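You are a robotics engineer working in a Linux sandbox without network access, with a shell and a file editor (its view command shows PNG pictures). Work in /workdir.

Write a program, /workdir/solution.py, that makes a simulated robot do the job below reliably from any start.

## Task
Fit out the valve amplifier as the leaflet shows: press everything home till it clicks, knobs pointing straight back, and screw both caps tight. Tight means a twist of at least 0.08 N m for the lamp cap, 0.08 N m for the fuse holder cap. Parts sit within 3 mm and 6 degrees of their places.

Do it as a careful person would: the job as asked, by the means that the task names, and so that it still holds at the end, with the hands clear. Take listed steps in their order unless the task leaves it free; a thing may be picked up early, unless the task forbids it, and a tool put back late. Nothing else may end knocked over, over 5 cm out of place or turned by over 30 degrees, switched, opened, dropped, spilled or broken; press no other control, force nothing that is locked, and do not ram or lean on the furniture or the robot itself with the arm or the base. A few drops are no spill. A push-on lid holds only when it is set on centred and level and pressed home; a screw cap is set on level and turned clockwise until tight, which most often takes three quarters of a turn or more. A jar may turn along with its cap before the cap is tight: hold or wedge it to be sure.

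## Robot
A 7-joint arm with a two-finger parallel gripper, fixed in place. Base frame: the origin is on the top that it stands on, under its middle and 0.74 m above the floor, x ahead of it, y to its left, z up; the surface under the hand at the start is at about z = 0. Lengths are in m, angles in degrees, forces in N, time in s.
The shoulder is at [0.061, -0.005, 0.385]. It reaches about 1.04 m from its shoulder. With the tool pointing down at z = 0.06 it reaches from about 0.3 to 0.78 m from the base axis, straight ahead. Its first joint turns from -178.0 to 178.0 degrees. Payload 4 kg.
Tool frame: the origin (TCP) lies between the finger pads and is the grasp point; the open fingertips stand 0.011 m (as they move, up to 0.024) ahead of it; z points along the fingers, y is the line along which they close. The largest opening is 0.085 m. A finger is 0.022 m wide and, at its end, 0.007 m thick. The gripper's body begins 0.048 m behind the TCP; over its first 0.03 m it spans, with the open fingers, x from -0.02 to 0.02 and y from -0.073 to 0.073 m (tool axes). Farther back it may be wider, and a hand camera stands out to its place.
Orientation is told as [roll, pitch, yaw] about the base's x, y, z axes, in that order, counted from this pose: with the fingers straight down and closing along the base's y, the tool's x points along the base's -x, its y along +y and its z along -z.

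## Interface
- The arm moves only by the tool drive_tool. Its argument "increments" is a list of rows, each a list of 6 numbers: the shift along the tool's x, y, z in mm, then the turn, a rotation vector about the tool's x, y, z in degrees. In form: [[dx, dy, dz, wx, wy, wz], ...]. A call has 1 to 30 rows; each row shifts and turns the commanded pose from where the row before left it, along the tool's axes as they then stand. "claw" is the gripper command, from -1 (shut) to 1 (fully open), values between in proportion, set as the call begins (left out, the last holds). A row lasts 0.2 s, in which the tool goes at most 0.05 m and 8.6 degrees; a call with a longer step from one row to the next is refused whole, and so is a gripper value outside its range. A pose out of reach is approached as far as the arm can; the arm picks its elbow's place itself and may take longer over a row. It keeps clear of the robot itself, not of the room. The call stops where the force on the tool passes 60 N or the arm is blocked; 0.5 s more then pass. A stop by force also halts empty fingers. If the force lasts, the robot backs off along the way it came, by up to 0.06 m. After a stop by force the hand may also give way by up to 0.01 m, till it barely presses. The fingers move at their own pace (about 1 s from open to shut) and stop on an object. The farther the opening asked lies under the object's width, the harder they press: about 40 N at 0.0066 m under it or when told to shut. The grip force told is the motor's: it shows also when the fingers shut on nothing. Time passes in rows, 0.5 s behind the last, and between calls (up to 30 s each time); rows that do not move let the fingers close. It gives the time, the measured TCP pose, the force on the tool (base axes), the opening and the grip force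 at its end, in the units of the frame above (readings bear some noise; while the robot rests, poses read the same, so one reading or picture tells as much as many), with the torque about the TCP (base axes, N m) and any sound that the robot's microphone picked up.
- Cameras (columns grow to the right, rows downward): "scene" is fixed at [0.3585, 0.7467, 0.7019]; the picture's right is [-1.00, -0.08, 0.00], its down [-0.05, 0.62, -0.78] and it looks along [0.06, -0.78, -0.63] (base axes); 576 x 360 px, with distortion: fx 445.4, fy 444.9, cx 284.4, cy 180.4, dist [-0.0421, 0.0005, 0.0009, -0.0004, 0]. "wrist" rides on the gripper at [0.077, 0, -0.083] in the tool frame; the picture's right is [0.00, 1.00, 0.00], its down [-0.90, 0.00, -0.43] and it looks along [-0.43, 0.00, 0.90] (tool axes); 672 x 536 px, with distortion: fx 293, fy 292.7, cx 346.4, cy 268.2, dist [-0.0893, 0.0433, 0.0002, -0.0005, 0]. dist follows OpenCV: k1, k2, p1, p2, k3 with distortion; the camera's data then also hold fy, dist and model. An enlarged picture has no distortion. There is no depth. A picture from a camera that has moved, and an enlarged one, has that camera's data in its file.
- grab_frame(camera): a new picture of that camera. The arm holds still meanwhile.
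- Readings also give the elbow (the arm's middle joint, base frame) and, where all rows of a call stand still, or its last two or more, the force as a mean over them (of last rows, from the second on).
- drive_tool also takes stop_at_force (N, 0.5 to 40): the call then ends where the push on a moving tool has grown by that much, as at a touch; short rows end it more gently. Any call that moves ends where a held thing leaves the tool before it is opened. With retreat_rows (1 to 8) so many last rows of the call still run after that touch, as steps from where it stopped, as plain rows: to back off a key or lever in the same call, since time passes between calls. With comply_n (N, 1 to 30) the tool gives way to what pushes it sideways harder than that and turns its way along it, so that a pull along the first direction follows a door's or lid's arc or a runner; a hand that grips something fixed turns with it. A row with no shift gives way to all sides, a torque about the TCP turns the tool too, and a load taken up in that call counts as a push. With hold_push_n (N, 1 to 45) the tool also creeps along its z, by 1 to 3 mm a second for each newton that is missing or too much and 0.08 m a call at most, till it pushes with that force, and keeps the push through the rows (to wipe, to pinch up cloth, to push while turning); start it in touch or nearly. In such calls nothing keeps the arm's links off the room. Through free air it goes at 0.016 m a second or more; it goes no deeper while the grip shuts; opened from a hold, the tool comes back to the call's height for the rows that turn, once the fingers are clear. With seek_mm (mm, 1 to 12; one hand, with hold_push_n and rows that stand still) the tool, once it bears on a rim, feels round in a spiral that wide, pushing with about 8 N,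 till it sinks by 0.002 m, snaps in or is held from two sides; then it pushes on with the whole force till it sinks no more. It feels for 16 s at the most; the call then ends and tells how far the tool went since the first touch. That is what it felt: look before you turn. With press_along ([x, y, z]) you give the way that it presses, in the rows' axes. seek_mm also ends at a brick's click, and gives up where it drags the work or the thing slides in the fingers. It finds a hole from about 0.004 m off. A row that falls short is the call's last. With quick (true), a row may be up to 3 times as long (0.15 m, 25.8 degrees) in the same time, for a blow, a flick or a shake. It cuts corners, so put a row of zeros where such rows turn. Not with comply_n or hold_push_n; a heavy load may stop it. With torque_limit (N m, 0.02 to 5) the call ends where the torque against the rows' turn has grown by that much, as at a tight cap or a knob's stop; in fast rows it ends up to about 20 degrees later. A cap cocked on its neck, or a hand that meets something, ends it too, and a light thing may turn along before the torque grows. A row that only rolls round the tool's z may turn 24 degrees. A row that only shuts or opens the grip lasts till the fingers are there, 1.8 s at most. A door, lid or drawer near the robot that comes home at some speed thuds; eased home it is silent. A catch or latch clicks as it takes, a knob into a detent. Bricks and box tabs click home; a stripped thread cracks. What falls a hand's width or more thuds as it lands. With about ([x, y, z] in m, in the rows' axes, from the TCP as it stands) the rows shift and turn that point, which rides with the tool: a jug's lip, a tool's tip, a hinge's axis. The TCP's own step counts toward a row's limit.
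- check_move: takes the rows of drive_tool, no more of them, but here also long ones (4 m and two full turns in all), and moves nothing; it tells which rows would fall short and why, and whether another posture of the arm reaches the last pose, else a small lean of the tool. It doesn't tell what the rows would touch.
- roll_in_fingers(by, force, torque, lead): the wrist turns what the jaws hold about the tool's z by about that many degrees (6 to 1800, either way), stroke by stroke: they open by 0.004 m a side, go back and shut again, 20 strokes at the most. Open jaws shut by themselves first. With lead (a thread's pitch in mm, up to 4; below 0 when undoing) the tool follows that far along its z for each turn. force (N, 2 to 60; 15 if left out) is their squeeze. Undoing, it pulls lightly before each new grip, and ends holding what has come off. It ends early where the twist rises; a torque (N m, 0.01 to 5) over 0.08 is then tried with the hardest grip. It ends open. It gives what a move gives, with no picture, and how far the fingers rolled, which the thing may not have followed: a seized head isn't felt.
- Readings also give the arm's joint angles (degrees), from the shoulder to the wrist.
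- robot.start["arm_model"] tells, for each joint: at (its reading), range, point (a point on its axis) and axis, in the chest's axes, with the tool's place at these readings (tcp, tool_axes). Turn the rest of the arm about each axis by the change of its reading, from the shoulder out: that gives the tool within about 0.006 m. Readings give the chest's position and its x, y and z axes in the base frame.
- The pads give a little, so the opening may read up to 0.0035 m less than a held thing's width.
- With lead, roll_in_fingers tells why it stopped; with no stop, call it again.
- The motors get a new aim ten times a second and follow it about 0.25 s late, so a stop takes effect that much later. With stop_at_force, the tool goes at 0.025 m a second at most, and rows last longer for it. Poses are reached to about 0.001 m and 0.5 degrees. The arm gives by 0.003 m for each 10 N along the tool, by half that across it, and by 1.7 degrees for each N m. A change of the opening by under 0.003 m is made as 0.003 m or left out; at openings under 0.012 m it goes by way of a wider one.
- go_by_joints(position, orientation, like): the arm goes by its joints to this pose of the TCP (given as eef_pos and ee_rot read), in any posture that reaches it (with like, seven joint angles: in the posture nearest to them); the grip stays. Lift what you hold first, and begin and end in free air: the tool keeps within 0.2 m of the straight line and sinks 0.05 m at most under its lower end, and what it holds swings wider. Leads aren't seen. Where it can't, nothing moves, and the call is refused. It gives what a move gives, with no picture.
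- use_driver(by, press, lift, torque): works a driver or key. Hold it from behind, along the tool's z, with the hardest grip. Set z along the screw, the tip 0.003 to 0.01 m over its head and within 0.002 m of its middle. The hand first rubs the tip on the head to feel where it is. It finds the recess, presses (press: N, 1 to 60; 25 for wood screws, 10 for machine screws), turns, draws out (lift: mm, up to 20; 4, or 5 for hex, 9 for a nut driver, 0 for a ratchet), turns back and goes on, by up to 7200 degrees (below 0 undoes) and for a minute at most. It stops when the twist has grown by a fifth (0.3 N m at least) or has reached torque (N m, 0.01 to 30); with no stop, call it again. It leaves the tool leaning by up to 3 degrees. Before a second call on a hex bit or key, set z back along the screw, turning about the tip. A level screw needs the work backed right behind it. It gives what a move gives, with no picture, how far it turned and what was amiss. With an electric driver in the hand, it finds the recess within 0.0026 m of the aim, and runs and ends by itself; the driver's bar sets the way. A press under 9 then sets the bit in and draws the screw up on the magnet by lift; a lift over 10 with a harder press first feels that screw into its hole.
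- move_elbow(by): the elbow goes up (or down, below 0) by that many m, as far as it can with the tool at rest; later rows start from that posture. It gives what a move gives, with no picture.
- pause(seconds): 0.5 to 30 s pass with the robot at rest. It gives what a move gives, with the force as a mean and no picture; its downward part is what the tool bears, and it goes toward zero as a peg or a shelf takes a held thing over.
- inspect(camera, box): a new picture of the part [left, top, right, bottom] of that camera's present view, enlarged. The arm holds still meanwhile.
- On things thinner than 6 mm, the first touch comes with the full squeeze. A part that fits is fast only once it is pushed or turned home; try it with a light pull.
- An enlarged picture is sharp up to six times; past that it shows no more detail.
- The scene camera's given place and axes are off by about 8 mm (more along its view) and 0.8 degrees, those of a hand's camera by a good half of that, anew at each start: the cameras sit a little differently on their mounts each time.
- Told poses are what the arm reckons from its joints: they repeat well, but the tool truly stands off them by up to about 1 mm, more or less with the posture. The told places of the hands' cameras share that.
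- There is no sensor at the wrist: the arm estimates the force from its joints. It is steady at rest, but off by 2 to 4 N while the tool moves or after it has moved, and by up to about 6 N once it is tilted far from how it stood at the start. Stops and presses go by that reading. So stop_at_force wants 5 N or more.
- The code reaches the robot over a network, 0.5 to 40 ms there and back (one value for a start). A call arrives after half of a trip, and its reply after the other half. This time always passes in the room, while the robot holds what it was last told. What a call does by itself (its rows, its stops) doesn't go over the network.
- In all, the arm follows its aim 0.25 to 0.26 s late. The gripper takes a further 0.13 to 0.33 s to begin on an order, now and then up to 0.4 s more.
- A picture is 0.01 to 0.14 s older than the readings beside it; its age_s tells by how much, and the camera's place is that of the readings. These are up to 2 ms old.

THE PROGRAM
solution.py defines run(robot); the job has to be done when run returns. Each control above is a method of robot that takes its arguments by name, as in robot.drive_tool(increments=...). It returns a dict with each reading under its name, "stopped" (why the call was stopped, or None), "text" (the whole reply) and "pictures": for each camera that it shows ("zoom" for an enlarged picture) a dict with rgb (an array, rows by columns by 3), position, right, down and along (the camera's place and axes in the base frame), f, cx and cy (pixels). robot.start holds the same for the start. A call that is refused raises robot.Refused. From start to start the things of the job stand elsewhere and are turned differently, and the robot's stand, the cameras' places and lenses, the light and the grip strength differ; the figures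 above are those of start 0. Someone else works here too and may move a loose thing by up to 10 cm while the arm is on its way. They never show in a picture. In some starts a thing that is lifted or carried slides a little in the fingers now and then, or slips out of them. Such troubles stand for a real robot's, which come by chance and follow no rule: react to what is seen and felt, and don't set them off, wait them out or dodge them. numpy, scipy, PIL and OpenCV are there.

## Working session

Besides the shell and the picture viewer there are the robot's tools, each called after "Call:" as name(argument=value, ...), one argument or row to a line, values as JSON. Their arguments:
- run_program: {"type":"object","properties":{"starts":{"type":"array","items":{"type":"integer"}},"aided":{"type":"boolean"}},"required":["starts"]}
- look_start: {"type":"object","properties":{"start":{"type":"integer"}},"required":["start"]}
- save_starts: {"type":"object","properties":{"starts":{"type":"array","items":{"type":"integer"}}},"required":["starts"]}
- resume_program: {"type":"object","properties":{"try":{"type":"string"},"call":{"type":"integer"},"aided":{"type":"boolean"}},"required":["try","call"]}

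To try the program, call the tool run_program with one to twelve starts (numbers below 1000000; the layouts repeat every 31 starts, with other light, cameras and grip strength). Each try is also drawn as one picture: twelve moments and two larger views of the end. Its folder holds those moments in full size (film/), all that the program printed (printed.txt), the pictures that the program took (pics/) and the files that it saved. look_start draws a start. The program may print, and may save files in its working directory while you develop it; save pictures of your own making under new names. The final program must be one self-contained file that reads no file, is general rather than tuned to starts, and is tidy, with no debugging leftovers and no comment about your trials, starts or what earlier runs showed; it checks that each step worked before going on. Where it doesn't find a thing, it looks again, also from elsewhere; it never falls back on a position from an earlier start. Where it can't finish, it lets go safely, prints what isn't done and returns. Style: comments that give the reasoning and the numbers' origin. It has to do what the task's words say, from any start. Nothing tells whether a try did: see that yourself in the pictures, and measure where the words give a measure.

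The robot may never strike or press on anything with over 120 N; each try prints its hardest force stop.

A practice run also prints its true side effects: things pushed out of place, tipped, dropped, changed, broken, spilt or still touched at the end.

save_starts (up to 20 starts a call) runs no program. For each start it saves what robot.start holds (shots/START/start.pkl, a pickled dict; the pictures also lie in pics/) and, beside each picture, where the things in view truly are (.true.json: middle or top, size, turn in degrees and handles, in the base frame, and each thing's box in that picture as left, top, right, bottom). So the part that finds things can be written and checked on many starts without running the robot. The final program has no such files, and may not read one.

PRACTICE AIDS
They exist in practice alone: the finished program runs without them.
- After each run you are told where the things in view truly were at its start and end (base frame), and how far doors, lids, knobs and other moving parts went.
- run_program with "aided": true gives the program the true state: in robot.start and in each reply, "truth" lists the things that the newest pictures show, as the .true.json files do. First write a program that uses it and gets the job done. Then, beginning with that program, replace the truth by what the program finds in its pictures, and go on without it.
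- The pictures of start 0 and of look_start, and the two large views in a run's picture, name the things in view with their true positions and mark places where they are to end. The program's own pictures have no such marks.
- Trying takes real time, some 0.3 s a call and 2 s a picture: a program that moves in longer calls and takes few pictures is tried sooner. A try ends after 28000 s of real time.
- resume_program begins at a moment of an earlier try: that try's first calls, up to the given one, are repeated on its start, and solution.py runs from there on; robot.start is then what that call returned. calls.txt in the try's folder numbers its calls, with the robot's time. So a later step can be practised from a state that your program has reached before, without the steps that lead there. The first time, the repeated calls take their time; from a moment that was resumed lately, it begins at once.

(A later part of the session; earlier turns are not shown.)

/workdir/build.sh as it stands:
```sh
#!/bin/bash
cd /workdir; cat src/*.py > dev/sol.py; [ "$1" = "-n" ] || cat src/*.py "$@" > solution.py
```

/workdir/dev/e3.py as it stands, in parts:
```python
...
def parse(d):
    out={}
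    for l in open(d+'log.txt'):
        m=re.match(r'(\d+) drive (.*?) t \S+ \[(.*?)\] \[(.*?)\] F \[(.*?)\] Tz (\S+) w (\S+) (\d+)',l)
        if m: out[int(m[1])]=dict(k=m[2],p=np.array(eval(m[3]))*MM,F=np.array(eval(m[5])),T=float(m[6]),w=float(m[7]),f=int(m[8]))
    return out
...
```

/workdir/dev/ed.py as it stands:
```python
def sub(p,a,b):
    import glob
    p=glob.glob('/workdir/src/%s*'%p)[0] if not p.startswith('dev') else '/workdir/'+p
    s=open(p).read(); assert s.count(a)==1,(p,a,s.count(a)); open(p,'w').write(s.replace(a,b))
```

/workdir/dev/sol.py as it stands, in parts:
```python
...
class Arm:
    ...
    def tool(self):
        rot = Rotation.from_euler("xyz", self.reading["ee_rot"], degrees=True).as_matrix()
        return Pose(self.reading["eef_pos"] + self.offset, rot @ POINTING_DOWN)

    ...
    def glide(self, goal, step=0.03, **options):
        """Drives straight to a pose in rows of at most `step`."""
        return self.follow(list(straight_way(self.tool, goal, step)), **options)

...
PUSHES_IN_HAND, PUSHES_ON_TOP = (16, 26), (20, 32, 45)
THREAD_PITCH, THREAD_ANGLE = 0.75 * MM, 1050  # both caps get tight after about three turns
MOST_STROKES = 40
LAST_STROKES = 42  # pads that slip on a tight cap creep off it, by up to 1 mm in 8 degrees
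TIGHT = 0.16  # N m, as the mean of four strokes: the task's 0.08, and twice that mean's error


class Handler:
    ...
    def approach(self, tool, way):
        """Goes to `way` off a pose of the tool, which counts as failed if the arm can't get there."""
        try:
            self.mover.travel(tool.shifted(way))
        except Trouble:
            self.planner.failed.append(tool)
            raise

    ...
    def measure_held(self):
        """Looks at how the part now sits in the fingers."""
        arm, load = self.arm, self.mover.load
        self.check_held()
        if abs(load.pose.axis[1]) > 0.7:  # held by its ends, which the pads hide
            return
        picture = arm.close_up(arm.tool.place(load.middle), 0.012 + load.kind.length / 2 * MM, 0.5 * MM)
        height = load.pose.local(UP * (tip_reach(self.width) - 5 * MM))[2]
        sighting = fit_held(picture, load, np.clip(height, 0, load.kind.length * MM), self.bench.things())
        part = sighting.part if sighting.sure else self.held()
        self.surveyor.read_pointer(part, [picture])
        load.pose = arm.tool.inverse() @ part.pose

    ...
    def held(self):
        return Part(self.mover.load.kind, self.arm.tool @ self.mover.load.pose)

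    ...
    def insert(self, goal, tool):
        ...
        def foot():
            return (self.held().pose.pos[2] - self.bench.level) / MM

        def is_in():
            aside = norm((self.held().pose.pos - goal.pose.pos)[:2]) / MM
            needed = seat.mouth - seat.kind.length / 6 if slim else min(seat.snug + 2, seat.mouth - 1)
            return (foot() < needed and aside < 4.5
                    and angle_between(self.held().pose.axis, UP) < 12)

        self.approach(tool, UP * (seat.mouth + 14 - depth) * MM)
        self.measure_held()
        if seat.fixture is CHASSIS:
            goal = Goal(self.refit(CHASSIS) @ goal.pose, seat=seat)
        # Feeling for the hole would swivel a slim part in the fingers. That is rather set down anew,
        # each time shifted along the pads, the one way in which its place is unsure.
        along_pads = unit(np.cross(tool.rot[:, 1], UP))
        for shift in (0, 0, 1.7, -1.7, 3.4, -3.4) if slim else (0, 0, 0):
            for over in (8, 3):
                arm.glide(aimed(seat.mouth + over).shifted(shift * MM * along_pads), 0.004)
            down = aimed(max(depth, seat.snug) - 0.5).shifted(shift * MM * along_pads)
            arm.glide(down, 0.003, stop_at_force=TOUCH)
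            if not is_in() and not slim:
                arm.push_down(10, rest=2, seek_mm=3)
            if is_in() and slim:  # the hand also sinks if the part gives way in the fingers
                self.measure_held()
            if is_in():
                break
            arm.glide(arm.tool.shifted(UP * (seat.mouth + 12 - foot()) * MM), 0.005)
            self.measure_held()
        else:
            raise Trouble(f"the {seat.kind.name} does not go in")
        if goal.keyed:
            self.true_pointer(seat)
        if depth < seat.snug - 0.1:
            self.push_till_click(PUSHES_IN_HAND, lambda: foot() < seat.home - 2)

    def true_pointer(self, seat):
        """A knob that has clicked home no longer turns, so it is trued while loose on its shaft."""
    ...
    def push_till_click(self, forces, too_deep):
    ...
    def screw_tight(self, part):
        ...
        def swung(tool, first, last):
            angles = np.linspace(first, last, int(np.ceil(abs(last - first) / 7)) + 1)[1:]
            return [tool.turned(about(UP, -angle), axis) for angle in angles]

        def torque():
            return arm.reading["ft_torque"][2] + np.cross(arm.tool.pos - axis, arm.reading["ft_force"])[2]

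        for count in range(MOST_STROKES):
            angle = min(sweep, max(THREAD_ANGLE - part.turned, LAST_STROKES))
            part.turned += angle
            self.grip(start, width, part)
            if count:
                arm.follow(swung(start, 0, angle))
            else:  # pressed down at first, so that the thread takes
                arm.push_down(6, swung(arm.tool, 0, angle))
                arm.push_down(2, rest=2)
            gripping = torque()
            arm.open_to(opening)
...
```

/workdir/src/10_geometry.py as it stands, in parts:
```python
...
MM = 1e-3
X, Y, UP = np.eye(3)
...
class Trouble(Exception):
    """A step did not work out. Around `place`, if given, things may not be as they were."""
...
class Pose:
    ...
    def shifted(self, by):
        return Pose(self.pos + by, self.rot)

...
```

```bash
cd /workdir/dev; python3 - <<'E'
from ed import sub
sub('80','''        part = sighting.part if sighting.sure else self.held()
''','''        part = sighting.part if sighting.certainty > 0.3 else self.held()  # it is known to be there
''')
sub('80','''            if is_in() and slim:  # the hand also sinks if the part gives way in the fingers
                self.measure_held()
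            if is_in():
                break
            arm.glide(arm.tool.shifted(UP * (seat.mouth + 12 - foot()) * MM), 0.005)
            self.measure_held()
        else:
            raise Trouble(f"the {seat.kind.name} does not go in")
        if goal.keyed:
            self.true_pointer(seat)
        if depth < seat.snug - 0.1:
            self.push_till_click(PUSHES_IN_HAND, lambda: foot() < seat.home - 2)
''','''            if is_in() and slim:  # the hand also sinks if the part gives way in the fingers
                self.measure_held()
            if is_in() and push_home():
                return
            arm.glide(arm.tool.shifted(UP * (seat.mouth + 12 - foot()) * MM), 0.005)
            self.measure_held()
        raise Trouble(f"the {seat.kind.name} does not go in")
''')
sub('80','''        self.approach(tool, UP * (seat.mouth + 14 - depth) * MM)
''','''        def push_home():
            """Tells whether it is safe to let go: a valve that stays up may be on the socket's rim."""
            if goal.keyed:
                self.true_pointer(seat)
            return (depth > seat.snug - 0.1
                    or self.push_till_click(PUSHES_IN_HAND, lambda: foot() < seat.home - 2)
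                    or foot() < seat.mouth - 5)

        self.approach(tool, UP * (seat.mouth + 14 - depth) * MM)
''')
sub('80','''            angle = min(sweep, max(THREAD_ANGLE - part.turned, LAST_STROKES))
''','''            angle = min(sweep, max(THREAD_ANGLE - part.turned, LAST_STROKES + 7 * len(twists)))
''')
sub('80','''LAST_STROKES = 42  # pads that slip on a tight cap creep off it, by up to 1 mm in 8 degrees
TIGHT = 0.16  # N m, as the mean of four strokes: the task's 0.08, and twice that mean's error
''','''# Pads that slip on a tight cap creep off it, by up to 1 mm in 8 degrees, so the last strokes begin
# short. They grow while the twist is in doubt, for longer ones show it better.
LAST_STROKES = 42
TIGHT = 0.16  # N m, as the mean of four strokes: the task's 0.08, and twice that mean's error
''')
E
cd ..; cat src/65_grips.py
```

```text
# --------------------------------------------------------------------------------------
# Choosing how to hold a part
# --------------------------------------------------------------------------------------

SPINS = np.arange(0, 360, 15.0)  # of the hand about a part's axis
PAD_HALF, PAD_DEPTH = 11, 28     # mm of a finger's pad that are used
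LEAST_MARGIN = 2 * MM            # between a part and each open finger
LEAST_GAP = 0.8 * MM             # between the hand and anything else
AWKWARD = 20.0                   # the cost of a move that is worth avoiding; an easy one costs 1 to 5


@dataclass
class Grips:
    """Ways to hold a kind of part: the tool's pose in the part's frame before any spin about its
    axis, the width held, and a cost that is 0 for a perfectly firm and sure grip."""
    pose: Pose
    width: np.ndarray
    cost: np.ndarray

    def __getitem__(self, index):
        return Grips(self.pose[index], self.width[index], self.cost[index])

    def tools(self, pose):
        """Tool poses (grip, spin) on a part at this pose."""
        return (pose @ Pose(rot=about(UP, SPINS)))[None] @ self.pose[:, None]

    @property
    def tilt(self):
        return angle_between(self.pose.axis, -UP)


@functools.cache
def side_grips(kind):
    """Grips across the part's width. The hand tilts about the line along which the fingers close:
    at 0 it comes over the part's top, at 90 from the side."""
    step = np.clip(kind.radius / 3.5, 1.2, 4)
    tilts = np.r_[0, np.outer((1, -1), [8, 15, 22, 30, 37, 45, 52, 60, 68, *range(75, 180, 15)]).ravel()]
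    tilt, out, up = grid(tilts, step * np.arange(-6, 7),
                         np.arange(0, kind.length + 8, max(step, kind.length / 16)))
    rot, tip = POINTING_DOWN @ about(Y, tilt), np.stack([out, 0 * out, up], -1)
    # How far each point of the part's axis lies inside the pad's outline.
    heights = np.arange(0.25, kind.length, 0.5)
    across, _, ahead = np.moveaxis((np.outer(heights, UP) - tip[:, None]) @ rot, -1, 0)
    inset = np.minimum(PAD_HALF - np.abs(across), -ahead)
    radii = kind.firm_radius_at(heights)
    half = np.sqrt(np.maximum(radii ** 2 - np.minimum(inset + 0.7, 0) ** 2, 0)).max(1)
    touching = (inset > 0.8) & (-ahead < PAD_DEPTH) & (radii > half[:, None] - 0.45)
    contact, deepest = 0.5 * touching.sum(1), np.where(touching, inset, 0).max(1)
    off_middle = np.abs((touching @ heights) / np.maximum(touching.sum(1), 1) / kind.length - 0.55)
    cost = (2.5 * np.maximum(0, 1 - contact / min(1.3 * kind.radius + 3, 16)) ** 2
            + 2 * np.maximum(0, 1 - deepest / min(kind.radius, 7)) ** 2 + 1.5 * off_middle)
    width = np.round(2 * half) * MM
    grips = Grips(Pose(tip * MM, rot) @ Pose(-np.outer(tip_reach(width), UP)), width, cost)
    grips = grips[(contact >= 2.5) & (half > kind.radius - 2.3)]  # never by the pins
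    # The part's far end must not meet the knuckles.
    return grips[hand_gaps(kind.solids(Pose()), grips.pose, grips.width + 5 * MM, MM) > 0]


@functools.cache
def end_grips(kind):
    """Grips from end to end, for a part that lies too close to other things to be taken by its sides.
    The fingers may stand off its middle and skewed to it, as long as both ends stay on the pads."""
    aside, skew, flip, spin, depth = grid((0, -2, 2, -4, 4, -6, 6), (0, -7, 7, -13, 13), (0, 180),
                                          (0, SPINS[1] / 2), (0.35, 0.6))
    off = np.abs(aside) + kind.length / 2 * np.abs(np.sin(np.radians(skew)))
    width = np.full(len(aside), kind.length * MM)
    pose = (Pose([0, 0, kind.length / 2 * MM], about(UP, spin) @ about(X, 90.0) @ about(UP, skew + flip))
            @ Pose(np.stack([aside * MM, 0 * aside, depth * kind.radius * MM - tip_reach(width)], -1)))
    cost = 30 / kind.radius - 1 + off / 6 - depth  # a slim part's round end slips off its pad
    return Grips(pose, width, cost)[(off < PAD_HALF - 2) & (width < FULLY_OPEN - 3 * MM)]


def saddles(part):
    """Tool poses at which the tips of the half-open fingers rest astride a lying part, and their
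    opening. Leaning sideways by more than a little would roll the part out from under them."""
    kind = part.kind
    width = round(1.2 * kind.radius) * MM
    share, pitch, roll, flip = grid((0.35, 0.5, 0.65), (0, -15, 15), (0, -7, 7), (0, 180))
    over = (np.sqrt(kind.radius ** 2 - (width / 2 / MM) ** 2)
            + PAD_HALF * np.abs(np.sin(np.radians(pitch)))) * MM
    crest = Pose(part.pose.place(np.outer(share, UP) * kind.length * MM),
                 about(UP, bearing(part.pose.axis) + flip) @ about(X, roll))
    tips = crest @ Pose(np.outer(over, UP), POINTING_DOWN @ about(Y, pitch))
    return tips @ Pose(-UP * tip_reach(width)), width


def hand_gaps(solids, tools, widths, enough, hopeless=0.0):
    gaps = np.zeros(len(tools))
    for width in np.unique(widths.round(3)):
        use = widths.round(3) == width
        gaps[use] = clearance(solids, tools[use], hand_balls(min(width, FULLY_OPEN)), enough, hopeless)
    return gaps


def tilt_cost(tilt):
    """A hand that comes from above presses best and leaves the part straightest."""
    return (tilt / 40) ** 2


def askew(tools):
    """How far from level the line is along which the fingers close."""
    return np.abs(angle_between(tools.rot[..., 1], UP) - 90)


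@dataclass
class Goal:
    """Where to let go of a part."""
    pose: Pose
    cost: float = 0.0
    seat: Seat = None  # the hole or shaft that it goes into or onto, if any

    @property
    def keyed(self):
        """Whether the part's turn about its own axis matters."""
        return self.seat is not None and self.seat.kind is KNOB


@dataclass
class Transfer:
    part: Part
    grip: Pose  # the tool in the part's frame
    width: float
    goals: list
    cost: float
    drag: np.ndarray = None  # the shift, if the part is dragged instead of lifted


class Planner:
    def __init__(self, bench):
        self.bench = bench
        self.failed = []  # tool poses at which a grasp went wrong
        self.detours = 0  # moves made for the present seat that did not end there

    def rate(self, tools, widths, *without, margin=LEAST_MARGIN):
        """The cost of having the hand at these poses (any array shape), open and shut."""
        bench, shape = self.bench, tools.pos.shape[:-1]
        tools, widths = stacked([tools]), np.broadcast_to(widths, shape).ravel()
        cost = np.where(tools.axis[:, 2] < -0.3, 0.0, np.inf)  # at most 72 degrees from upright
        solids = bench.solids(*without)
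        slabs = [s for s in solids if isinstance(s, Box) and s.top < tools.pos[:, 2].min() - 5 * MM]
        others = [s for s in solids if s not in slabs]

        def add(costs):
            use = np.flatnonzero(np.isfinite(cost))
            if len(use):
                cost[use] += costs(tools[use], widths[use])

        def nearness(solids, opened, ample, weight, least=LEAST_GAP):
            def costs(tools, widths):
                gaps = hand_gaps(solids, tools, widths + opened, ample, least)
                return np.where(gaps < least, np.inf, weight * np.minimum(1 - gaps / ample, 3) ** 2)
            return costs

        add(nearness(slabs, 0, 3 * MM, 1))
        add(nearness(others, 2 * margin, 7 * MM, 3))
        for over in (0, 0.045):  # the hand comes from above
            add(lambda tools, _: posture(tools.shifted(UP * over))[1] / 2)
        add(nearness(others, 0, 2 * MM, 0))
        # Clutter is known only roughly, and rather too large, so some overlap merely costs.
        add(nearness(bench.clutter, 2 * margin, 6 * MM, 1, least=-18 * MM))
        for pose in self.failed:
            alike = (norm(tools.pos - pose.pos) < 12 * MM) & (dot(tools.rot, pose.rot).sum(-1) > 2.85)
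            cost += 3 * alike
        return cost.reshape(shape)

    def placings(self, grips, goal, *without):
        """Tool poses (grip, spin) that bring a part to a goal, and their costs."""
        tools = grips.tools(goal.pose)
        return tools, (self.rate(tools, grips.width[:, None], *without) + goal.cost
                       + tilt_cost(angle_between(tools.axis, -UP)) + (askew(tools) / 10) ** 2)

    def transfer(self, part, goals, grips, limit, ignoring=None):
        """The cheapest way to take a part to one of the goals, or None if all cost over the limit."""
        if not goals or not self.liftable(part, ignoring):
            return None
        floor = grips.cost + min(goal.cost for goal in goals)
        if all(Part(part.kind, goal.pose).upright for goal in goals):
            floor = floor + tilt_cost(grips.tilt)
        best, order, size = None, np.argsort(floor), 400 if part.lying else 60
        for first in range(0, len(order), size):
            if floor[order[first]] > limit - 0.8:
                break
            batch, least = grips[order[first:first + size]], floor[order[first:first + size]]
            picks = batch.tools(part.pose)
            pick, sound = np.full(picks.pos.shape[:2], np.inf), askew(picks) < 36
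            if sound.any():
                widths = np.broadcast_to(batch.width[:, None], sound.shape)
                pick[sound] = self.rate(picks[sound], widths[sound], part, ignoring)
            overtilt = np.maximum(angle_between(picks.axis, -UP) - 40, 0)
            pick += (askew(picks) / 20) ** 2 + tilt_cost(1.5 * overtilt)
            for goal in goals:
                use = np.flatnonzero(pick.min(1) + least < limit)
                use = use[np.argsort((pick.min(1) + least)[use])[:60]]
                if len(use):
                    place = self.placings(batch[use], goal, part, ignoring)[1]
                    total = (pick[use] + batch.cost[use, None]
                             + (place if goal.keyed else place.min(1, keepdims=True)))
                    grip, spin = np.unravel_index(total.argmin(), total.shape)
                    if total[grip, spin] < limit:
                        limit = total[grip, spin]
                        best = Transfer(part, part.pose.inverse() @ picks[use[grip], spin],
                                        batch.width[use[grip]], goals, limit)
        return best

    def liftable(self, part, ignoring):
        """Whether no other part lies over this one."""
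        others = [solid for other in self.bench.parts if other not in (part, ignoring) and other.lying
                  for solid in other.kind.solids(other.pose)]
        gaps = clearance(others, part.pose.shifted(np.outer(np.arange(0, 30, 4) * MM, UP)), part.kind.balls)
        return gaps.min() > min(gaps[0], 0) - 1.5 * MM

    def placing(self, load, width, goals):
        """The best of the goals for the part in the hand, and the tool's pose there."""
        grip = Grips(load.pose.inverse()[None], np.array([width]), np.zeros(1))
        options = []
        # Fingers that reach deeper than planned touch down first, and the part drops the rest.
        raised = [Goal(goal.pose.shifted(UP * 2.5 * MM), goal.cost + 2) for goal in goals if not goal.seat]
        for goal in goals + raised:
            tools, cost = self.placings(grip, goal)
            spin = 0 if goal.keyed else cost[0].argmin()
            options.append((cost[0, spin], goal, tools[0, spin]))
        cost, goal, tool = min(options, key=lambda option: option[0], default=(np.inf, None, None))
        if not np.isfinite(cost):
            raise Trouble(f"the {load.kind.name} cannot be put there as it is held")
        return goal, tool

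    def seat_goals(self, seat):
        """A part that drops into its hole by itself may be let go once a fifth of it is in."""
        heights = [seat.snug if seat.kind in CAPS else seat.home]
        if seat.kind in SLIM:
            heights += list(np.arange(seat.home + 2, seat.mouth - seat.kind.length / 5, 2))
        return [Goal(self.bench.place(seat, z), 0.1 * (z - heights[0]), seat) for z in heights]

    def standing_goals(self, part):
        """Places to stand a part on. The more slender it is, the better a hole in its store is."""
        kind, bench = part.kind, self.bench
        holes = [seat for seat in STORES if seat.kind is kind and seat.mouth > seat.home
                 and seat.fixture in bench.poses and bench.vacant(seat)]
        return ([goal for seat in holes[:2] for goal in self.seat_goals(seat)[::2]]
                + [Goal(Pose(point), kind.length / kind.radii[0] / 5) for point in self.free_places(part)])

    def upside_down_goals(self, part):
        """Places where a part that stands on its head has more room to be turned over."""
        return [Goal(Pose(point) @ end_for_end(part.kind, Pose())) for point in self.free_places(part)]

    def lying_goals(self, part):
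        """Places to lay a part on, turned so that it is easy to take and stand up afterwards."""
        poses = [self.bench.lay_down(part.kind, point, yaw)
                 for point in self.free_places(part) for yaw in range(0, 360, 30)]
        slanting = Pose(UP * 0.6 * part.kind.length * MM, POINTING_DOWN @ about(Y, [45, -45]))
        grips = Grips(slanting @ Pose([0, 0, -0.033]), np.full(2, 2 * part.kind.radius * MM), np.zeros(2))
        goals = []
        for pose in poses:
            tools = grips.tools(pose)
            cost = self.rate(tools[askew(tools) < 5], grips.width[0], part).min()
            goals.append(Goal(pose, min(cost, 10)))
        return sorted(goals, key=lambda goal: goal.cost)[:5]

    def free_places(self, part, count=3):
        """Open, level places within easy reach, the nearest to the part first."""
        bench = self.bench
        points = np.reshape([(x * SQUARE, y * SQUARE, bench.level) for x, y in bench.bare], (-1, 3))
        room = distance_to(bench.solids(part)[1:] + bench.clutter, points + UP * 6 * MM)
        reach = norm((points - SHOULDER)[:, :2])
        # Keep a hand's breadth from where no bench was seen: that may be its edge.
        inland = (norm(points[:, None] - points) < 2.2 * SQUARE).sum(1) >= 11
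        cost = norm(points - part.middle) + 4 * np.maximum(0, 0.07 - room) + 2 * np.abs(reach - 0.42)
        cost[(room < 0.035) | ~inland] = np.inf
        places = []
        while len(places) < count and np.isfinite(cost).any():
            places.append(points[cost.argmin()])
            cost[norm(points - places[-1]) < 0.05] = np.inf
        return places

    def choose(self, seat):
        """The next move toward filling a seat, or None. A part that has fallen onto the chassis
        comes first, before more is built around it."""
        bench, loose = self.bench, self.bench.loose(seat.kind)
        fallen = [part for part in loose if bench.ground(part.middle) > bench.level + 2 * RACK.top * MM]
        return (self.next_transfer(seat, fallen, 2 * AWKWARD) or self.next_transfer(seat, loose, AWKWARD)
                or self.clearing_transfer(seat.kind) or self.next_transfer(seat, loose, 2 * AWKWARD))

    def next_transfer(self, seat, parts, limit):
        """The cheapest move of one of the parts: straight to the seat, or to a place where it is
        easier to take. The latter is charged for the further moves that it needs."""
        best, parts = None, sorted(parts, key=lambda part: not part.upright)
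        for part in parts:
            if part.upright or seat.kind is not KNOB:  # else its pointer cannot be seen
                best = self.transfer(part, self.seat_goals(seat), side_grips(part.kind), limit) or best
                limit = best.cost if best else limit
        for part in parts:
            if limit > 4 and (detour := self.detour(part, limit)):
                best, limit = detour, detour.cost
        return best

    def detour(self, part, limit, ignoring=None):
        """The cheapest move to a handier place, or None. The charge grows with each such move made,
        the least for standing a part up, so that the part doesn't go round in circles."""
        best, standing, laying = None, 2.5 + (4 if part.upright else 1.5) * self.detours, 4 + 4 * self.detours
        ways = [(self.standing_goals, side_grips, standing), (self.lying_goals, side_grips, laying)]
        if part.lying:
            ways.append((self.lying_goals, end_grips, laying))
        elif not part.upright:
            ways.append((self.upside_down_goals, side_grips, laying + AWKWARD))
        for goals, grips, charge in ways:
            if limit > charge + 1:
                found = self.transfer(part, goals(part), grips(part.kind), limit - charge, ignoring)
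                if found:
                    found.cost += charge
                    best, limit = found, found.cost
        return self.drag(part, limit, ignoring, laying + 5.5) or best

    def drag(self, part, limit, ignoring, charge, ample=20 * MM):
        """The cheapest way to drag a lying part out of a tight place, or None."""
        bench, bottom = self.bench, part.middle[2] - part.kind.radius * MM
        if not part.lying or limit < charge + 1 or not self.liftable(part, ignoring):
            return None
        walls = [solid for solid in bench.solids(part, ignoring) + bench.clutter
                 if not isinstance(solid, Box) or solid.top > bottom + 2 * MM]
        shifts = heading(np.arange(0, 360, 10))[:, None] * np.arange(0, 0.13, 0.005)[:, None]
        room = clearance(walls, part.pose.shifted(shifts.reshape(-1, 3)), part.kind.balls, ample)
        room = room.reshape(shifts.shape[:2])
        # It must not be pressed against anything or go over an edge, and has to gain room.
        level = np.abs(bench.ground(part.middle + shifts) - bottom) < 3 * MM
        passable = np.minimum.accumulate(level & (room > min(room[0, 0], 0) - MM), 1)
        sideways = norm(np.cross(unit(shifts), part.pose.axis))
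        costs = np.where(passable & (room > room[0, 0] + 8 * MM),
                         charge + 10 * norm(shifts) + 4 * (1 - room / ample) ** 2 + 2 * sideways ** 2, np.inf)
        tools, width = saddles(part)
        best = None
        for k in np.argsort(costs, None)[:15]:
            shift = shifts.reshape(-1, 3)[k]
            if costs.flat[k] < limit:
                way = tools[None].shifted(np.linspace(0, 1, 6)[:, None, None] * shift)
                total = (costs.flat[k] + self.rate(way, width, part, ignoring, margin=0).max(0)
                         + tilt_cost(2 * angle_between(tools.axis, -UP)) + askew(tools) / 7)
                if total.min() < limit:
                    limit, grip = total.min(), part.pose.inverse() @ tools[total.argmin()]
                    best = Transfer(part, grip, width, [], limit, shift)
        return best

    def clearing_transfer(self, kind):
        """A move that takes away a neighbour which keeps the hand from a part of this kind."""
        loose = [part for part in self.bench.parts if not part.seat]
        for part in self.bench.loose(kind):
            for other in sorted(loose, key=lambda other: norm(other.middle - part.middle))[1:4]:
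                if norm(other.middle - part.middle) < 0.1 and self.detour(part, AWKWARD - 3, other):
                    if transfer := self.detour(other, AWKWARD):
                        return transfer
        return None

    def stroke(self, part, wanted):
        """The best grip for turning a seated part clockwise by up to `wanted` degrees at a time:
        the tool's pose at the stroke's start, the width held and the stroke's angle."""
        grips = side_grips(part.kind)
        grips = grips[(grips.tilt < 40) & (grips.cost < grips.cost.min() + 0.7)]
        grips = grips[np.argsort(grips.cost + tilt_cost(grips.tilt) / 4)[:250]]
        tools = grips.tools(part.pose)
        cost = self.rate(tools, grips.width[:, None], part) + (grips.cost + tilt_cost(grips.tilt))[:, None]
        q = posture(tools)[0]
        smooth = np.abs(q - np.roll(q, 1, 1)).max(-1) < 45  # no change of posture to the next spin
        worst, options = cost, []
        for steps in range(1, int(wanted / SPINS[1]) + 1):
            worst = np.maximum(worst, np.roll(cost, steps, 1))
            worst[~np.roll(smooth, steps - 1, 1)] = np.inf
            grip, spin = np.unravel_index(worst.argmin(), worst.shape)
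            sweep = steps * SPINS[1]
            options.append((worst[grip, spin] + 4 * wanted / sweep,
                            tools[grip, spin], grips.width[grip], sweep))
        cost, *best = min(options, key=lambda option: option[0])
        if not np.isfinite(cost):
            raise Trouble(f"the hand cannot turn the {part.kind.name}")
        return best
```

```bash
cd /workdir/dev; python3 - <<'E'
from ed import sub
sub('80','''        for shift in (0, 0, 1.7, -1.7, 3.4, -3.4) if slim else (0, 0, 0):
''','''        for count, shift in enumerate((0, 0, 1.7, -1.7, 3.4, -3.4) if slim else (0, 0, 0), 1):
''')
sub('80','''            if is_in() and push_home():
''','''            if is_in() and (push_home() or count == 3):  # by then it is rather a stiff fit
''')
E
cd ..; ./build.sh dev/dev.py; python3 -c "import ast;ast.parse(open('solution.py').read())"; df -h /workdir | tail -1
```

```text
/dev/vda        252G  7.6G   74G  10% /
```

Call:
run_program(
  starts=[141,142,143,144,145,147,148,149],
)

```text
start 141: the program ran to its end; ended at 1339 s after 850 calls; force stops 0; side effects: none; picture: runs/033_start141/film.png
truly, at the start (base frame, m): amplifier chassis middle [0.343, -0.056, 0.057], turned -134.0 degrees; mains fuse middle [0.045, -0.25, 0.024], turned -135.0 degrees; preamp valve middle [0.58, 0.234, 0.041], turned -137.0 degrees; valve shield middle [0.25, -0.33, 0.014], turned -50.0 degrees; preamp valve middle [0.479, 0.204, 0.011], turned 108.0 degrees; valve shield middle [0.185, -0.352, 0.021], turned -101.0 degrees; preamp valve middle [0.531, 0.256, 0.011], turned 69.0 degrees; valve shield middle [0.107, -0.396, 0.022], turned 58.0 degrees; power valve middle [0.622, 0.189, 0.05], turned -137.0 degrees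; power valve middle [0.578, 0.148, 0.05], turned -137.0 degrees; rectifier valve middle [0.535, 0.107, 0.055], turned -137.0 degrees; amplifier knob middle [0.178, -0.244, 0.017], turned -115.0 degrees; amplifier knob middle [0.134, -0.288, 0.017], turned -170.0 degrees; amplifier knob middle [0.09, -0.332, 0.017], turned -85.0 degrees; amplifier knob middle [0.139, -0.222, 0.017], turned -145.0 degrees; amplifier knob middle [0.095, -0.266, 0.017], turned -105.0 degrees
truly, at the end (base frame, m): amplifier chassis middle [0.343, -0.056, 0.057], turned -134.0 degrees; valve shield middle [0.37, -0.026, 0.083], turned 47.0 degrees; preamp valve middle [0.369, -0.026, 0.081], turned -58.0 degrees; valve shield middle [0.408, 0.014, 0.083], turned 150.0 degrees; valve shield middle [0.446, 0.053, 0.083], turned -29.0 degrees; power valve middle [0.281, -0.118, 0.094], turned -149.0 degrees; power valve middle [0.325, -0.073, 0.094], turned -164.0 degrees; rectifier valve middle [0.238, -0.163, 0.099], turned 151.0 degrees; amplifier knob middle [0.249, -0.056, 0.064], turned -133.0 degrees; amplifier knob middle [0.31, 0.008, 0.064], turned -133.0 degrees; amplifier knob middle [0.341, 0.039, 0.064], turned -134.0 degrees; amplifier knob middle [0.28, -0.024, 0.064], turned -134.0 degrees; amplifier knob middle [0.402, 0.103, 0.064], turned -133.0 degrees; amplifier knob middle [0.371, 0.071, 0.064], turned -134.0 degrees; lamp cap middle [0.215, -0.092, 0.073], turned -89.0 degrees; fuse holder cap middle [0.182, -0.126, 0.079], turned -89.0 degrees
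done 19 t1339 cpu66 calls 850 rss 518 1 troubles 651:the preamp valve has shifted

start 142: the program ran to its end; ended at 1307 s after 841 calls; force stops 0; side effects: none; picture: runs/033_start142/film.png
truly, at the start (base frame, m): amplifier chassis middle [0.352, -0.043, 0.057], turned -130.0 degrees; mains fuse middle [0.045, -0.25, 0.024], turned -135.0 degrees; preamp valve middle [0.574, 0.251, 0.041], turned -132.0 degrees; valve shield middle [0.273, -0.246, 0.014], turned 47.0 degrees; preamp valve middle [0.534, 0.207, 0.041], turned -132.0 degrees; valve shield middle [0.165, -0.327, 0.039], turned -135.0 degrees; preamp valve middle [0.494, 0.162, 0.041], turned -132.0 degrees; valve shield middle [0.155, -0.389, 0.02], turned -89.0 degrees; power valve middle [0.62, 0.21, 0.05], turned -132.0 degrees; power valve middle [0.58, 0.165, 0.05], turned -132.0 degrees; rectifier valve middle [0.54, 0.121, 0.055], turned -132.0 degrees; amplifier knob middle [0.178, -0.244, 0.017], turned -115.0 degrees; amplifier knob middle [0.134, -0.288, 0.017], turned -170.0 degrees; amplifier knob middle [0.125, -0.35, 0.017], turned -35.0 degrees; amplifier knob middle [0.139, -0.222, 0.017], turned -145.0 degrees; amplifier knob middle [0.095, -0.266, 0.017], turned -105.0 degrees
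truly, at the end (base frame, m): amplifier chassis middle [0.352, -0.043, 0.057], turned -130.0 degrees; valve shield middle [0.376, -0.011, 0.083], turned 171.0 degrees; valve shield middle [0.447, 0.073, 0.083], turned -70.0 degrees; valve shield middle [0.411, 0.031, 0.083], turned 119.0 degrees; power valve middle [0.294, -0.108, 0.094], turned -145.0 degrees; power valve middle [0.334, -0.061, 0.094], turned -160.0 degrees; rectifier valve middle [0.254, -0.157, 0.099], turned 140.0 degrees; amplifier knob middle [0.286, -0.015, 0.064], turned -130.0 degrees; amplifier knob middle [0.315, 0.018, 0.064], turned -130.0 degrees; amplifier knob middle [0.258, -0.049, 0.064], turned -130.0 degrees; amplifier knob middle [0.371, 0.086, 0.064], turned -130.0 degrees; amplifier knob middle [0.399, 0.119, 0.064], turned -131.0 degrees; amplifier knob middle [0.343, 0.052, 0.064], turned -129.0 degrees; lamp cap middle [0.226, -0.087, 0.073], turned -86.0 degrees; fuse holder cap middle [0.196, -0.123, 0.079], turned 102.0 degrees; knob board middle [0.117, -0.278, 0.01], turned -135.0 degrees
done 19 t1307 cpu72 calls 841 rss 487 0 troubles

start 143: the program ran to its end; ended at 1164 s after 777 calls; force stops 0; side effects: none; picture: runs/033_start143/film.png
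truly, at the start (base frame, m): amplifier chassis middle [0.318, -0.02, 0.057], turned -134.0 degrees; preamp valve middle [0.532, 0.276, 0.041], turned -129.0 degrees; valve shield middle [0.175, -0.246, 0.039], turned -135.0 degrees; preamp valve middle [0.493, 0.23, 0.041], turned -129.0 degrees; valve shield middle [0.217, -0.395, 0.014], turned -45.0 degrees; preamp valve middle [0.577, 0.112, 0.01], turned 121.0 degrees; valve shield middle [0.083, -0.338, 0.039], turned -135.0 degrees; power valve middle [0.579, 0.236, 0.05], turned -129.0 degrees; power valve middle [0.541, 0.19, 0.05], turned -129.0 degrees; rectifier valve middle [0.503, 0.144, 0.055], turned -129.0 degrees; amplifier knob middle [0.142, -0.209, 0.017], turned -115.0 degrees; amplifier knob middle [0.098, -0.252, 0.017], turned -170.0 degrees; amplifier knob middle [0.054, -0.296, 0.017], turned -85.0 degrees; amplifier knob middle [0.103, -0.187, 0.017], turned -145.0 degrees; amplifier knob middle [0.016, -0.274, 0.017], turned 170.0 degrees; pilot bulb middle [0.205, -0.264, 0.01], turned -8.0 degrees
truly, at the end (base frame, m): amplifier chassis middle [0.318, -0.02, 0.057], turned -134.0 degrees; valve shield middle [0.383, 0.049, 0.083], turned -74.0 degrees; valve shield middle [0.345, 0.01, 0.083], turned -168.0 degrees; valve shield middle [0.421, 0.088, 0.083], turned 75.0 degrees; power valve middle [0.3, -0.037, 0.094], turned -164.0 degrees; power valve middle [0.256, -0.081, 0.094], turned -149.0 degrees; rectifier valve middle [0.212, -0.126, 0.099], turned 151.0 degrees; amplifier knob middle [0.255, 0.012, 0.064], turned -134.0 degrees; amplifier knob middle [0.378, 0.138, 0.064], turned -134.0 degrees; amplifier knob middle [0.224, -0.02, 0.064], turned -132.0 degrees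; amplifier knob middle [0.286, 0.043, 0.064], turned -134.0 degrees; amplifier knob middle [0.347, 0.107, 0.064], turned -132.0 degrees; amplifier knob middle [0.316, 0.075, 0.064], turned -135.0 degrees; lamp cap middle [0.189, -0.056, 0.073], turned -74.0 degrees; fuse holder cap middle [0.157, -0.089, 0.079], turned -104.0 degrees; knob board middle [0.081, -0.244, 0.01], turned -135.0 degrees
done 19 t1164 cpu60 calls 777 rss 546 0 troubles

start 144: the program ran to its end; ended at 1180 s after 795 calls; force stops 0; side effects: none; picture: runs/033_start144/film.png
truly, at the start (base frame, m): amplifier chassis middle [0.28, 0.21, 0.057], turned -90.0 degrees; preamp valve middle [0.234, 0.59, 0.041], turned -96.0 degrees; valve shield middle [0.367, -0.032, 0.022], turned -149.0 degrees; preamp valve middle [0.228, 0.53, 0.041], turned -96.0 degrees; valve shield middle [0.348, -0.115, 0.039], turned -90.0 degrees; preamp valve middle [0.175, 0.484, 0.011], turned -77.0 degrees; valve shield middle [0.348, -0.18, 0.039], turned -90.0 degrees; power valve middle [0.296, 0.583, 0.05], turned -96.0 degrees; power valve middle [0.289, 0.523, 0.05], turned -96.0 degrees; rectifier valve middle [0.283, 0.464, 0.055], turned -96.0 degrees; amplifier knob middle [0.298, -0.047, 0.017], turned -70.0 degrees; amplifier knob middle [0.298, -0.109, 0.017], turned -125.0 degrees; amplifier knob middle [0.298, -0.171, 0.017], turned -40.0 degrees; amplifier knob middle [0.255, -0.059, 0.017], turned -100.0 degrees; amplifier knob middle [0.255, -0.121, 0.017], turned -60.0 degrees; amplifier knob middle [0.255, -0.183, 0.017], turned -145.0 degrees
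truly, at the end (base frame, m): amplifier chassis middle [0.28, 0.21, 0.057], turned -90.0 degrees; valve shield middle [0.278, 0.25, 0.083], turned 0.0 degrees; valve shield middle [0.278, 0.305, 0.083], turned -15.0 degrees; valve shield middle [0.278, 0.36, 0.083], turned -120.0 degrees; power valve middle [0.278, 0.123, 0.094], turned -120.0 degrees; power valve middle [0.278, 0.185, 0.094], turned -165.0 degrees; rectifier valve middle [0.278, 0.06, 0.099], turned -180.0 degrees; amplifier knob middle [0.212, 0.189, 0.064], turned -90.0 degrees; amplifier knob middle [0.212, 0.145, 0.064], turned -89.0 degrees; amplifier knob middle [0.212, 0.277, 0.064], turned -90.0 degrees; amplifier knob middle [0.212, 0.233, 0.064], turned -92.0 degrees; amplifier knob middle [0.212, 0.365, 0.064], turned -91.0 degrees; amplifier knob middle [0.212, 0.321, 0.064], turned -92.0 degrees; lamp cap middle [0.212, 0.095, 0.073], turned -45.0 degrees; fuse holder cap middle [0.212, 0.048, 0.079], turned -60.0 degrees; knob board middle [0.28, -0.115, 0.01], turned -90.0 degrees
done 19 t1180 cpu61 calls 795 rss 524 1 troubles 183:the part slipped out of the fingers

start 145: the program ran to its end; ended at 1337 s after 876 calls; force stops 0; side effects: none; picture: runs/033_start145/film.png
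truly, at the start (base frame, m): amplifier chassis middle [0.28, 0.21, 0.057], turned -90.0 degrees; mains fuse middle [0.208, -0.145, 0.024], turned -90.0 degrees; preamp valve middle [0.238, 0.582, 0.041], turned -90.0 degrees; valve shield middle [0.345, -0.012, 0.022], turned 127.0 degrees; preamp valve middle [0.238, 0.522, 0.041], turned -90.0 degrees; valve shield middle [0.375, -0.101, 0.022], turned -140.0 degrees; preamp valve middle [0.195, 0.43, 0.01], turned -166.0 degrees; valve shield middle [0.348, -0.18, 0.039], turned -90.0 degrees; power valve middle [0.3, 0.582, 0.05], turned -90.0 degrees; power valve middle [0.3, 0.522, 0.05], turned -90.0 degrees; rectifier valve middle [0.3, 0.462, 0.055], turned -90.0 degrees; amplifier knob middle [0.298, -0.047, 0.017], turned -70.0 degrees; amplifier knob middle [0.298, -0.109, 0.017], turned -125.0 degrees; amplifier knob middle [0.308, -0.162, 0.017], turned -174.0 degrees; amplifier knob middle [0.246, -0.066, 0.017], turned -170.0 degrees; amplifier knob middle [0.255, -0.121, 0.017], turned -60.0 degrees
truly, at the end (base frame, m): amplifier chassis middle [0.28, 0.21, 0.057], turned -90.0 degrees; valve shield middle [0.278, 0.25, 0.083], turned -15.0 degrees; valve shield middle [0.278, 0.305, 0.083], turned 150.0 degrees; valve shield middle [0.278, 0.36, 0.083], turned -119.0 degrees; power valve middle [0.278, 0.123, 0.094], turned -120.0 degrees; power valve middle [0.278, 0.185, 0.094], turned -105.0 degrees; rectifier valve middle [0.278, 0.06, 0.099], turned -165.0 degrees; amplifier knob middle [0.212, 0.233, 0.064], turned -88.0 degrees; amplifier knob middle [0.212, 0.277, 0.064], turned -91.0 degrees; amplifier knob middle [0.212, 0.189, 0.064], turned -88.0 degrees; amplifier knob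 middle [0.212, 0.145, 0.064], turned -91.0 degrees; amplifier knob middle [0.212, 0.321, 0.064], turned -90.0 degrees; amplifier knob middle [0.212, 0.365, 0.064], turned -89.0 degrees; lamp cap middle [0.212, 0.095, 0.073], turned -45.0 degrees; fuse holder cap middle [0.212, 0.048, 0.079], turned -45.0 degrees; knob board middle [0.28, -0.115, 0.01], turned -90.0 degrees
done 19 t1337 cpu70 calls 876 rss 544 1 troubles 635:the preamp valve is not where it should

start 147: the program ran to its end; ended at 1133 s after 760 calls; force stops 0; side effects: none; picture: runs/033_start147/film.png
truly, at the start (base frame, m): amplifier chassis middle [0.291, 0.119, 0.057], turned -90.0 degrees; preamp valve middle [0.238, 0.492, 0.041], turned -91.0 degrees; valve shield middle [0.348, -0.15, 0.039], turned -90.0 degrees; preamp valve middle [0.188, 0.394, 0.011], turned 112.0 degrees; valve shield middle [0.348, -0.215, 0.039], turned -90.0 degrees; preamp valve middle [0.237, 0.372, 0.041], turned -91.0 degrees; valve shield middle [0.348, -0.28, 0.039], turned -90.0 degrees; power valve middle [0.3, 0.491, 0.05], turned -91.0 degrees; power valve middle [0.3, 0.431, 0.05], turned -91.0 degrees; rectifier valve middle [0.299, 0.371, 0.055], turned -91.0 degrees; amplifier knob middle [0.298, -0.147, 0.017], turned -70.0 degrees; amplifier knob middle [0.298, -0.209, 0.017], turned -125.0 degrees; amplifier knob middle [0.298, -0.271, 0.017], turned -40.0 degrees; amplifier knob middle [0.255, -0.159, 0.017], turned -100.0 degrees; amplifier knob middle [0.255, -0.221, 0.017], turned -60.0 degrees; amplifier knob middle [0.255, -0.283, 0.017], turned -145.0 degrees
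truly, at the end (base frame, m): amplifier chassis middle [0.291, 0.119, 0.057], turned -90.0 degrees; valve shield middle [0.288, 0.269, 0.083], turned -74.0 degrees; valve shield middle [0.288, 0.214, 0.083], turned -30.0 degrees; valve shield middle [0.288, 0.159, 0.083], turned 1.0 degrees; power valve middle [0.289, 0.032, 0.094], turned -180.0 degrees; power valve middle [0.289, 0.094, 0.094], turned -135.0 degrees; rectifier valve middle [0.289, -0.031, 0.099], turned -164.0 degrees; amplifier knob middle [0.223, 0.098, 0.064], turned -90.0 degrees; amplifier knob middle [0.222, 0.274, 0.064], turned -90.0 degrees; amplifier knob middle [0.223, 0.054, 0.064], turned -88.0 degrees; amplifier knob middle [0.223, 0.142, 0.064], turned -89.0 degrees; amplifier knob middle [0.222, 0.186, 0.064], turned -89.0 degrees; amplifier knob middle [0.222, 0.23, 0.064], turned -89.0 degrees; lamp cap middle [0.223, 0.004, 0.073], turned -45.0 degrees; fuse holder cap middle [0.224, -0.043, 0.079], turned -44.0 degrees; knob board middle [0.28, -0.215, 0.01], turned -90.0 degrees
done 19 t1133 cpu53 calls 760 rss 499 0 troubles

start 148: the program ran to its end; ended at 1190 s after 753 calls; force stops 0; side effects: none; picture: runs/033_start148/film.png
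truly, at the start (base frame, m): amplifier chassis middle [0.289, 0.226, 0.057], turned -89.0 degrees; preamp valve middle [0.242, 0.587, 0.041], turned -93.0 degrees; valve shield middle [0.348, -0.05, 0.039], turned -90.0 degrees; preamp valve middle [0.239, 0.527, 0.041], turned -93.0 degrees; valve shield middle [0.357, -0.094, 0.022], turned 156.0 degrees; preamp valve middle [0.188, 0.489, 0.011], turned 61.0 degrees; valve shield middle [0.493, -0.102, 0.014], turned 23.0 degrees; power valve middle [0.304, 0.584, 0.05], turned -93.0 degrees; power valve middle [0.301, 0.524, 0.05], turned -93.0 degrees; rectifier valve middle [0.298, 0.464, 0.055], turned -93.0 degrees; amplifier knob middle [0.298, -0.047, 0.017], turned -70.0 degrees; amplifier knob middle [0.298, -0.109, 0.017], turned -125.0 degrees; amplifier knob middle [0.298, -0.171, 0.017], turned -40.0 degrees; amplifier knob middle [0.248, -0.076, 0.017], turned -47.0 degrees; amplifier knob middle [0.255, -0.121, 0.017], turned -60.0 degrees; amplifier knob middle [0.255, -0.183, 0.017], turned -145.0 degrees
truly, at the end (base frame, m): amplifier chassis middle [0.289, 0.226, 0.057], turned -89.0 degrees; valve shield middle [0.284, 0.376, 0.083], turned -135.0 degrees; valve shield middle [0.286, 0.266, 0.083], turned 151.0 degrees; preamp valve middle [0.286, 0.266, 0.081], turned -14.0 degrees; valve shield middle [0.285, 0.321, 0.083], turned -149.0 degrees; power valve middle [0.288, 0.139, 0.094], turned -119.0 degrees; power valve middle [0.287, 0.201, 0.094], turned 1.0 degrees; rectifier valve middle [0.289, 0.076, 0.099], turned -105.0 degrees; amplifier knob middle [0.221, 0.204, 0.064], turned -89.0 degrees; amplifier knob middle [0.22, 0.292, 0.064], turned -89.0 degrees; amplifier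 knob middle [0.22, 0.248, 0.064], turned -89.0 degrees; amplifier knob middle [0.222, 0.16, 0.064], turned -89.0 degrees; amplifier knob middle [0.219, 0.336, 0.064], turned -89.0 degrees; amplifier knob middle [0.218, 0.379, 0.064], turned -89.0 degrees; lamp cap middle [0.223, 0.11, 0.073], turned -29.0 degrees; fuse holder cap middle [0.223, 0.063, 0.079], turned -44.0 degrees
done 19 t1190 cpu62 calls 753 rss 503 0 troubles

start 149: the program ran to its end; ended at 1307 s after 835 calls; force stops 0; side effects: none; picture: runs/033_start149/film.png
truly, at the start (base frame, m): amplifier chassis middle [0.425, 0.027, 0.057], turned -138.0 degrees; preamp valve middle [0.659, 0.313, 0.041], turned -133.0 degrees; valve shield middle [0.299, -0.166, 0.021], turned 135.0 degrees; preamp valve middle [0.619, 0.268, 0.041], turned -133.0 degrees; valve shield middle [0.221, -0.278, 0.022], turned 47.0 degrees; preamp valve middle [0.587, 0.321, 0.011], turned 55.0 degrees; valve shield middle [0.179, -0.327, 0.022], turned -155.0 degrees; power valve middle [0.705, 0.271, 0.05], turned -133.0 degrees; power valve middle [0.665, 0.227, 0.05], turned -133.0 degrees; rectifier valve middle [0.624, 0.182, 0.055], turned -133.0 degrees; amplifier knob middle [0.248, -0.173, 0.017], turned -115.0 degrees; amplifier knob middle [0.204, -0.217, 0.017], turned -170.0 degrees; amplifier knob middle [0.161, -0.261, 0.017], turned -85.0 degrees; amplifier knob middle [0.209, -0.151, 0.017], turned -145.0 degrees; amplifier knob middle [0.166, -0.195, 0.017], turned -105.0 degrees; amplifier knob middle [0.122, -0.239, 0.017], turned 170.0 degrees
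truly, at the end (base frame, m): amplifier chassis middle [0.425, 0.026, 0.057], turned -138.0 degrees; valve shield middle [0.494, 0.092, 0.083], turned 163.0 degrees; valve shield middle [0.454, 0.055, 0.083], turned -62.0 degrees; preamp valve middle [0.453, 0.055, 0.081], turned 71.0 degrees; valve shield middle [0.535, 0.129, 0.083], turned -110.0 degrees; power valve middle [0.359, -0.031, 0.094], turned -167.0 degrees; power valve middle [0.405, 0.011, 0.094], turned -138.0 degrees; rectifier valve middle [0.313, -0.073, 0.099], turned -153.0 degrees; amplifier knob middle [0.364, 0.063, 0.064], turned -139.0 degrees; amplifier knob middle [0.462, 0.152, 0.064], turned -139.0 degrees; amplifier knob middle [0.396, 0.092, 0.064], turned -138.0 degrees; amplifier knob middle [0.331, 0.033, 0.064], turned -137.0 degrees; amplifier knob middle [0.429, 0.122, 0.064], turned -137.0 degrees; amplifier knob middle [0.494, 0.181, 0.064], turned -137.0 degrees; lamp cap middle [0.294, -0.001, 0.073], turned -92.0 degrees; fuse holder cap middle [0.26, -0.032, 0.079], turned -93.0 degrees
done 19 t1307 cpu73 calls 835 rss 523 2 troubles 284:the part slipped out of the fingers | 331:the bulb cannot be put there as it is he
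```

```bash
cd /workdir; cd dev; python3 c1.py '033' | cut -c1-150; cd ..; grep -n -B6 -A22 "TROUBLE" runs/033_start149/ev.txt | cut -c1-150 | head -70
```

```text
33:141 fuse t22 s105 1470 2 3 -1 2 5 1 2 0 5 8 15 41 35 26
33:141 lamp t22 s105 1470 3 0 -1 1 0 2 3 1 0 6 28 11 7 40
33:142 fuse t22 s105 1470 -2 8 10 3 0 4 12 2 3 -9 49 39 27 21
33:142 lamp t22 s105 1470 4 0 0 2 2 -1 -4 -18 5 5 28 24 13 28
33:143 fuse t30 s105 1470 6 0 1 -1 4 6 1 -8 -1 1 21 31 34 35
33:143 lamp t22 s75 1350 1 1 1 0 14 0 0 -1 -2 -6 1 -3 -2 -1 15 28 24 23
33:144 fuse t23 s90 1440 -4 -3 10 1 14 -1 1 10 2 1 6 3 11 36 35 24
33:144 lamp t22 s105 1470 -3 1 4 2 2 0 7 -10 10 -1 20 15 13 36
33:145 fuse t23 s90 1440 3 0 13 -14 7 9 0 4 5 -1 4 14 36 22 16 47
33:145 lamp t22 s105 1470 4 -3 3 0 1 5 3 2 3 0 29 14 8 38
33:147 fuse t22 s105 1470 4 3 -1 2 4 -1 1 0 0 -2 27 32 29 51
33:147 lamp t22 s90 1440 -3 15 3 3 0 -3 12 -3 1 3 7 -3 12 29 30 17
33:148 fuse t22 s105 1470 12 1 13 14 -6 6 0 20 -3 0 8 53 35 18
33:148 lamp t22 s105 1470 0 0 -1 1 1 2 1 3 -1 -7 12 46 25 13
33:149 fuse t22 s105 1470 4 -2 4 10 -3 2 8 0 8 -2 37 19 21 40
33:149 lamp t15 s105 1470 1 0 -4 0 0 1 0 -2 3 0 12 36 33 23
77-272 t402 PLAN shield (179 -326 21) LY113/89 c5.1 END a90 h31 tilt15 -> lay cpu5
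78-277 t418  glance shield 72/95 d (-0.6 0.7 -0.1) a0.2 z20.8   
79-280 t422  sound dz0.0 tool-0.2
80-281 t423  grip w61.2/62.0 f40 off (0.2 0.0 0.1)
81-284 t431 HEARD thud
82-284 t431 STOP the held thing left the tool; the commanded pose is now the measured one
83:284 t431 TROUBLE the part slipped out of the fingers
84-304 t453 study (264.6 -341.1) missing {'shield': 1}
85-315 t472 examine shield (369 -372 13) LY-131/90 53/80 ok 
86-315 t472 PLAN bulb (146 -302 12) LY-46/86 c10.7 a60 h14 tilt26 -> seat cpu3
87-321 t488  glance bulb 85/97 d (-0.1 0.7 -0.0) a0.5 z11.7   
88-329 t497  sound dz-0.3 tool-1.7
89-330 t498  grip w10.3/10.0 f41 off (-0.3 0.5 1.7)
90:331 t500 TROUBLE the bulb cannot be put there as it is held
91-332 t500  held 84/88 d (-0.6 0.2 -0.5) a0.6  TAKEN 
92-337 t513  held 73/78 d (0.2 -0.3 0.6) a0.1  TAKEN 
93-338 t513  refit s0.40 (-1.1 -1.6 0.0) -0.05
94-342 t516  held 77/60 d (0.4 -0.5 -0.2) a0.6  TAKEN 
95-342 t516  inserted foot (1.1 -0.1 59.6) clicks 0
96-345 t519  glance bulb 81/78 d (1.2 1.2 -0.3) a0.8 z52.5   
97-355 t533  top press True
98-355 t533 == seat 8 fuse cap
99-355 t533 PLAN fuse cap (153 -142 18) up0 c0.6 a22 h9 tilt22 -> seat cpu0
100-359 t538  glance fuse cap 85/61 d (0.7 -0.8 -0.1) a0.1 z8.0   
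101-363 t543  grip w20.7/21.0 f41 off (0.2 -0.0 -0.1)
102-366 t546  held 90/62 d (-0.6 -0.3 -0.6) a1.0  TAKEN 
103-367 t546  refit s0.78 (1.1 1.4 -0.0) 0.01
104-371 t556 STOP stopped in row 2: it sank and bears again, or is held from two sides; the commanded pose is now the measured o
105-374 t560  inserted foot (0.5 0.3 71.0) clicks 0
106-377 t562  glance fuse cap 93/70 d (-0.3 0.2 -0.5) a0.6 z70.0   
107-377 t562  stroke tilt22 sweep105
108-458 t710  screwed True
109-459 t710  glance fuse cap 93/63 d (0.2 0.1 -0.7) a0.1 z67.5   
110-459 t710 == seat 9 lamp cap
111-459 t710 PLAN lamp cap (187 -108 23) up0 c0.5 a22 h10 tilt22 -> seat cpu0
112-463 t713  glance lamp cap 73/33 d (0.4 -0.6 0.0) a0.0 z8.0   
```

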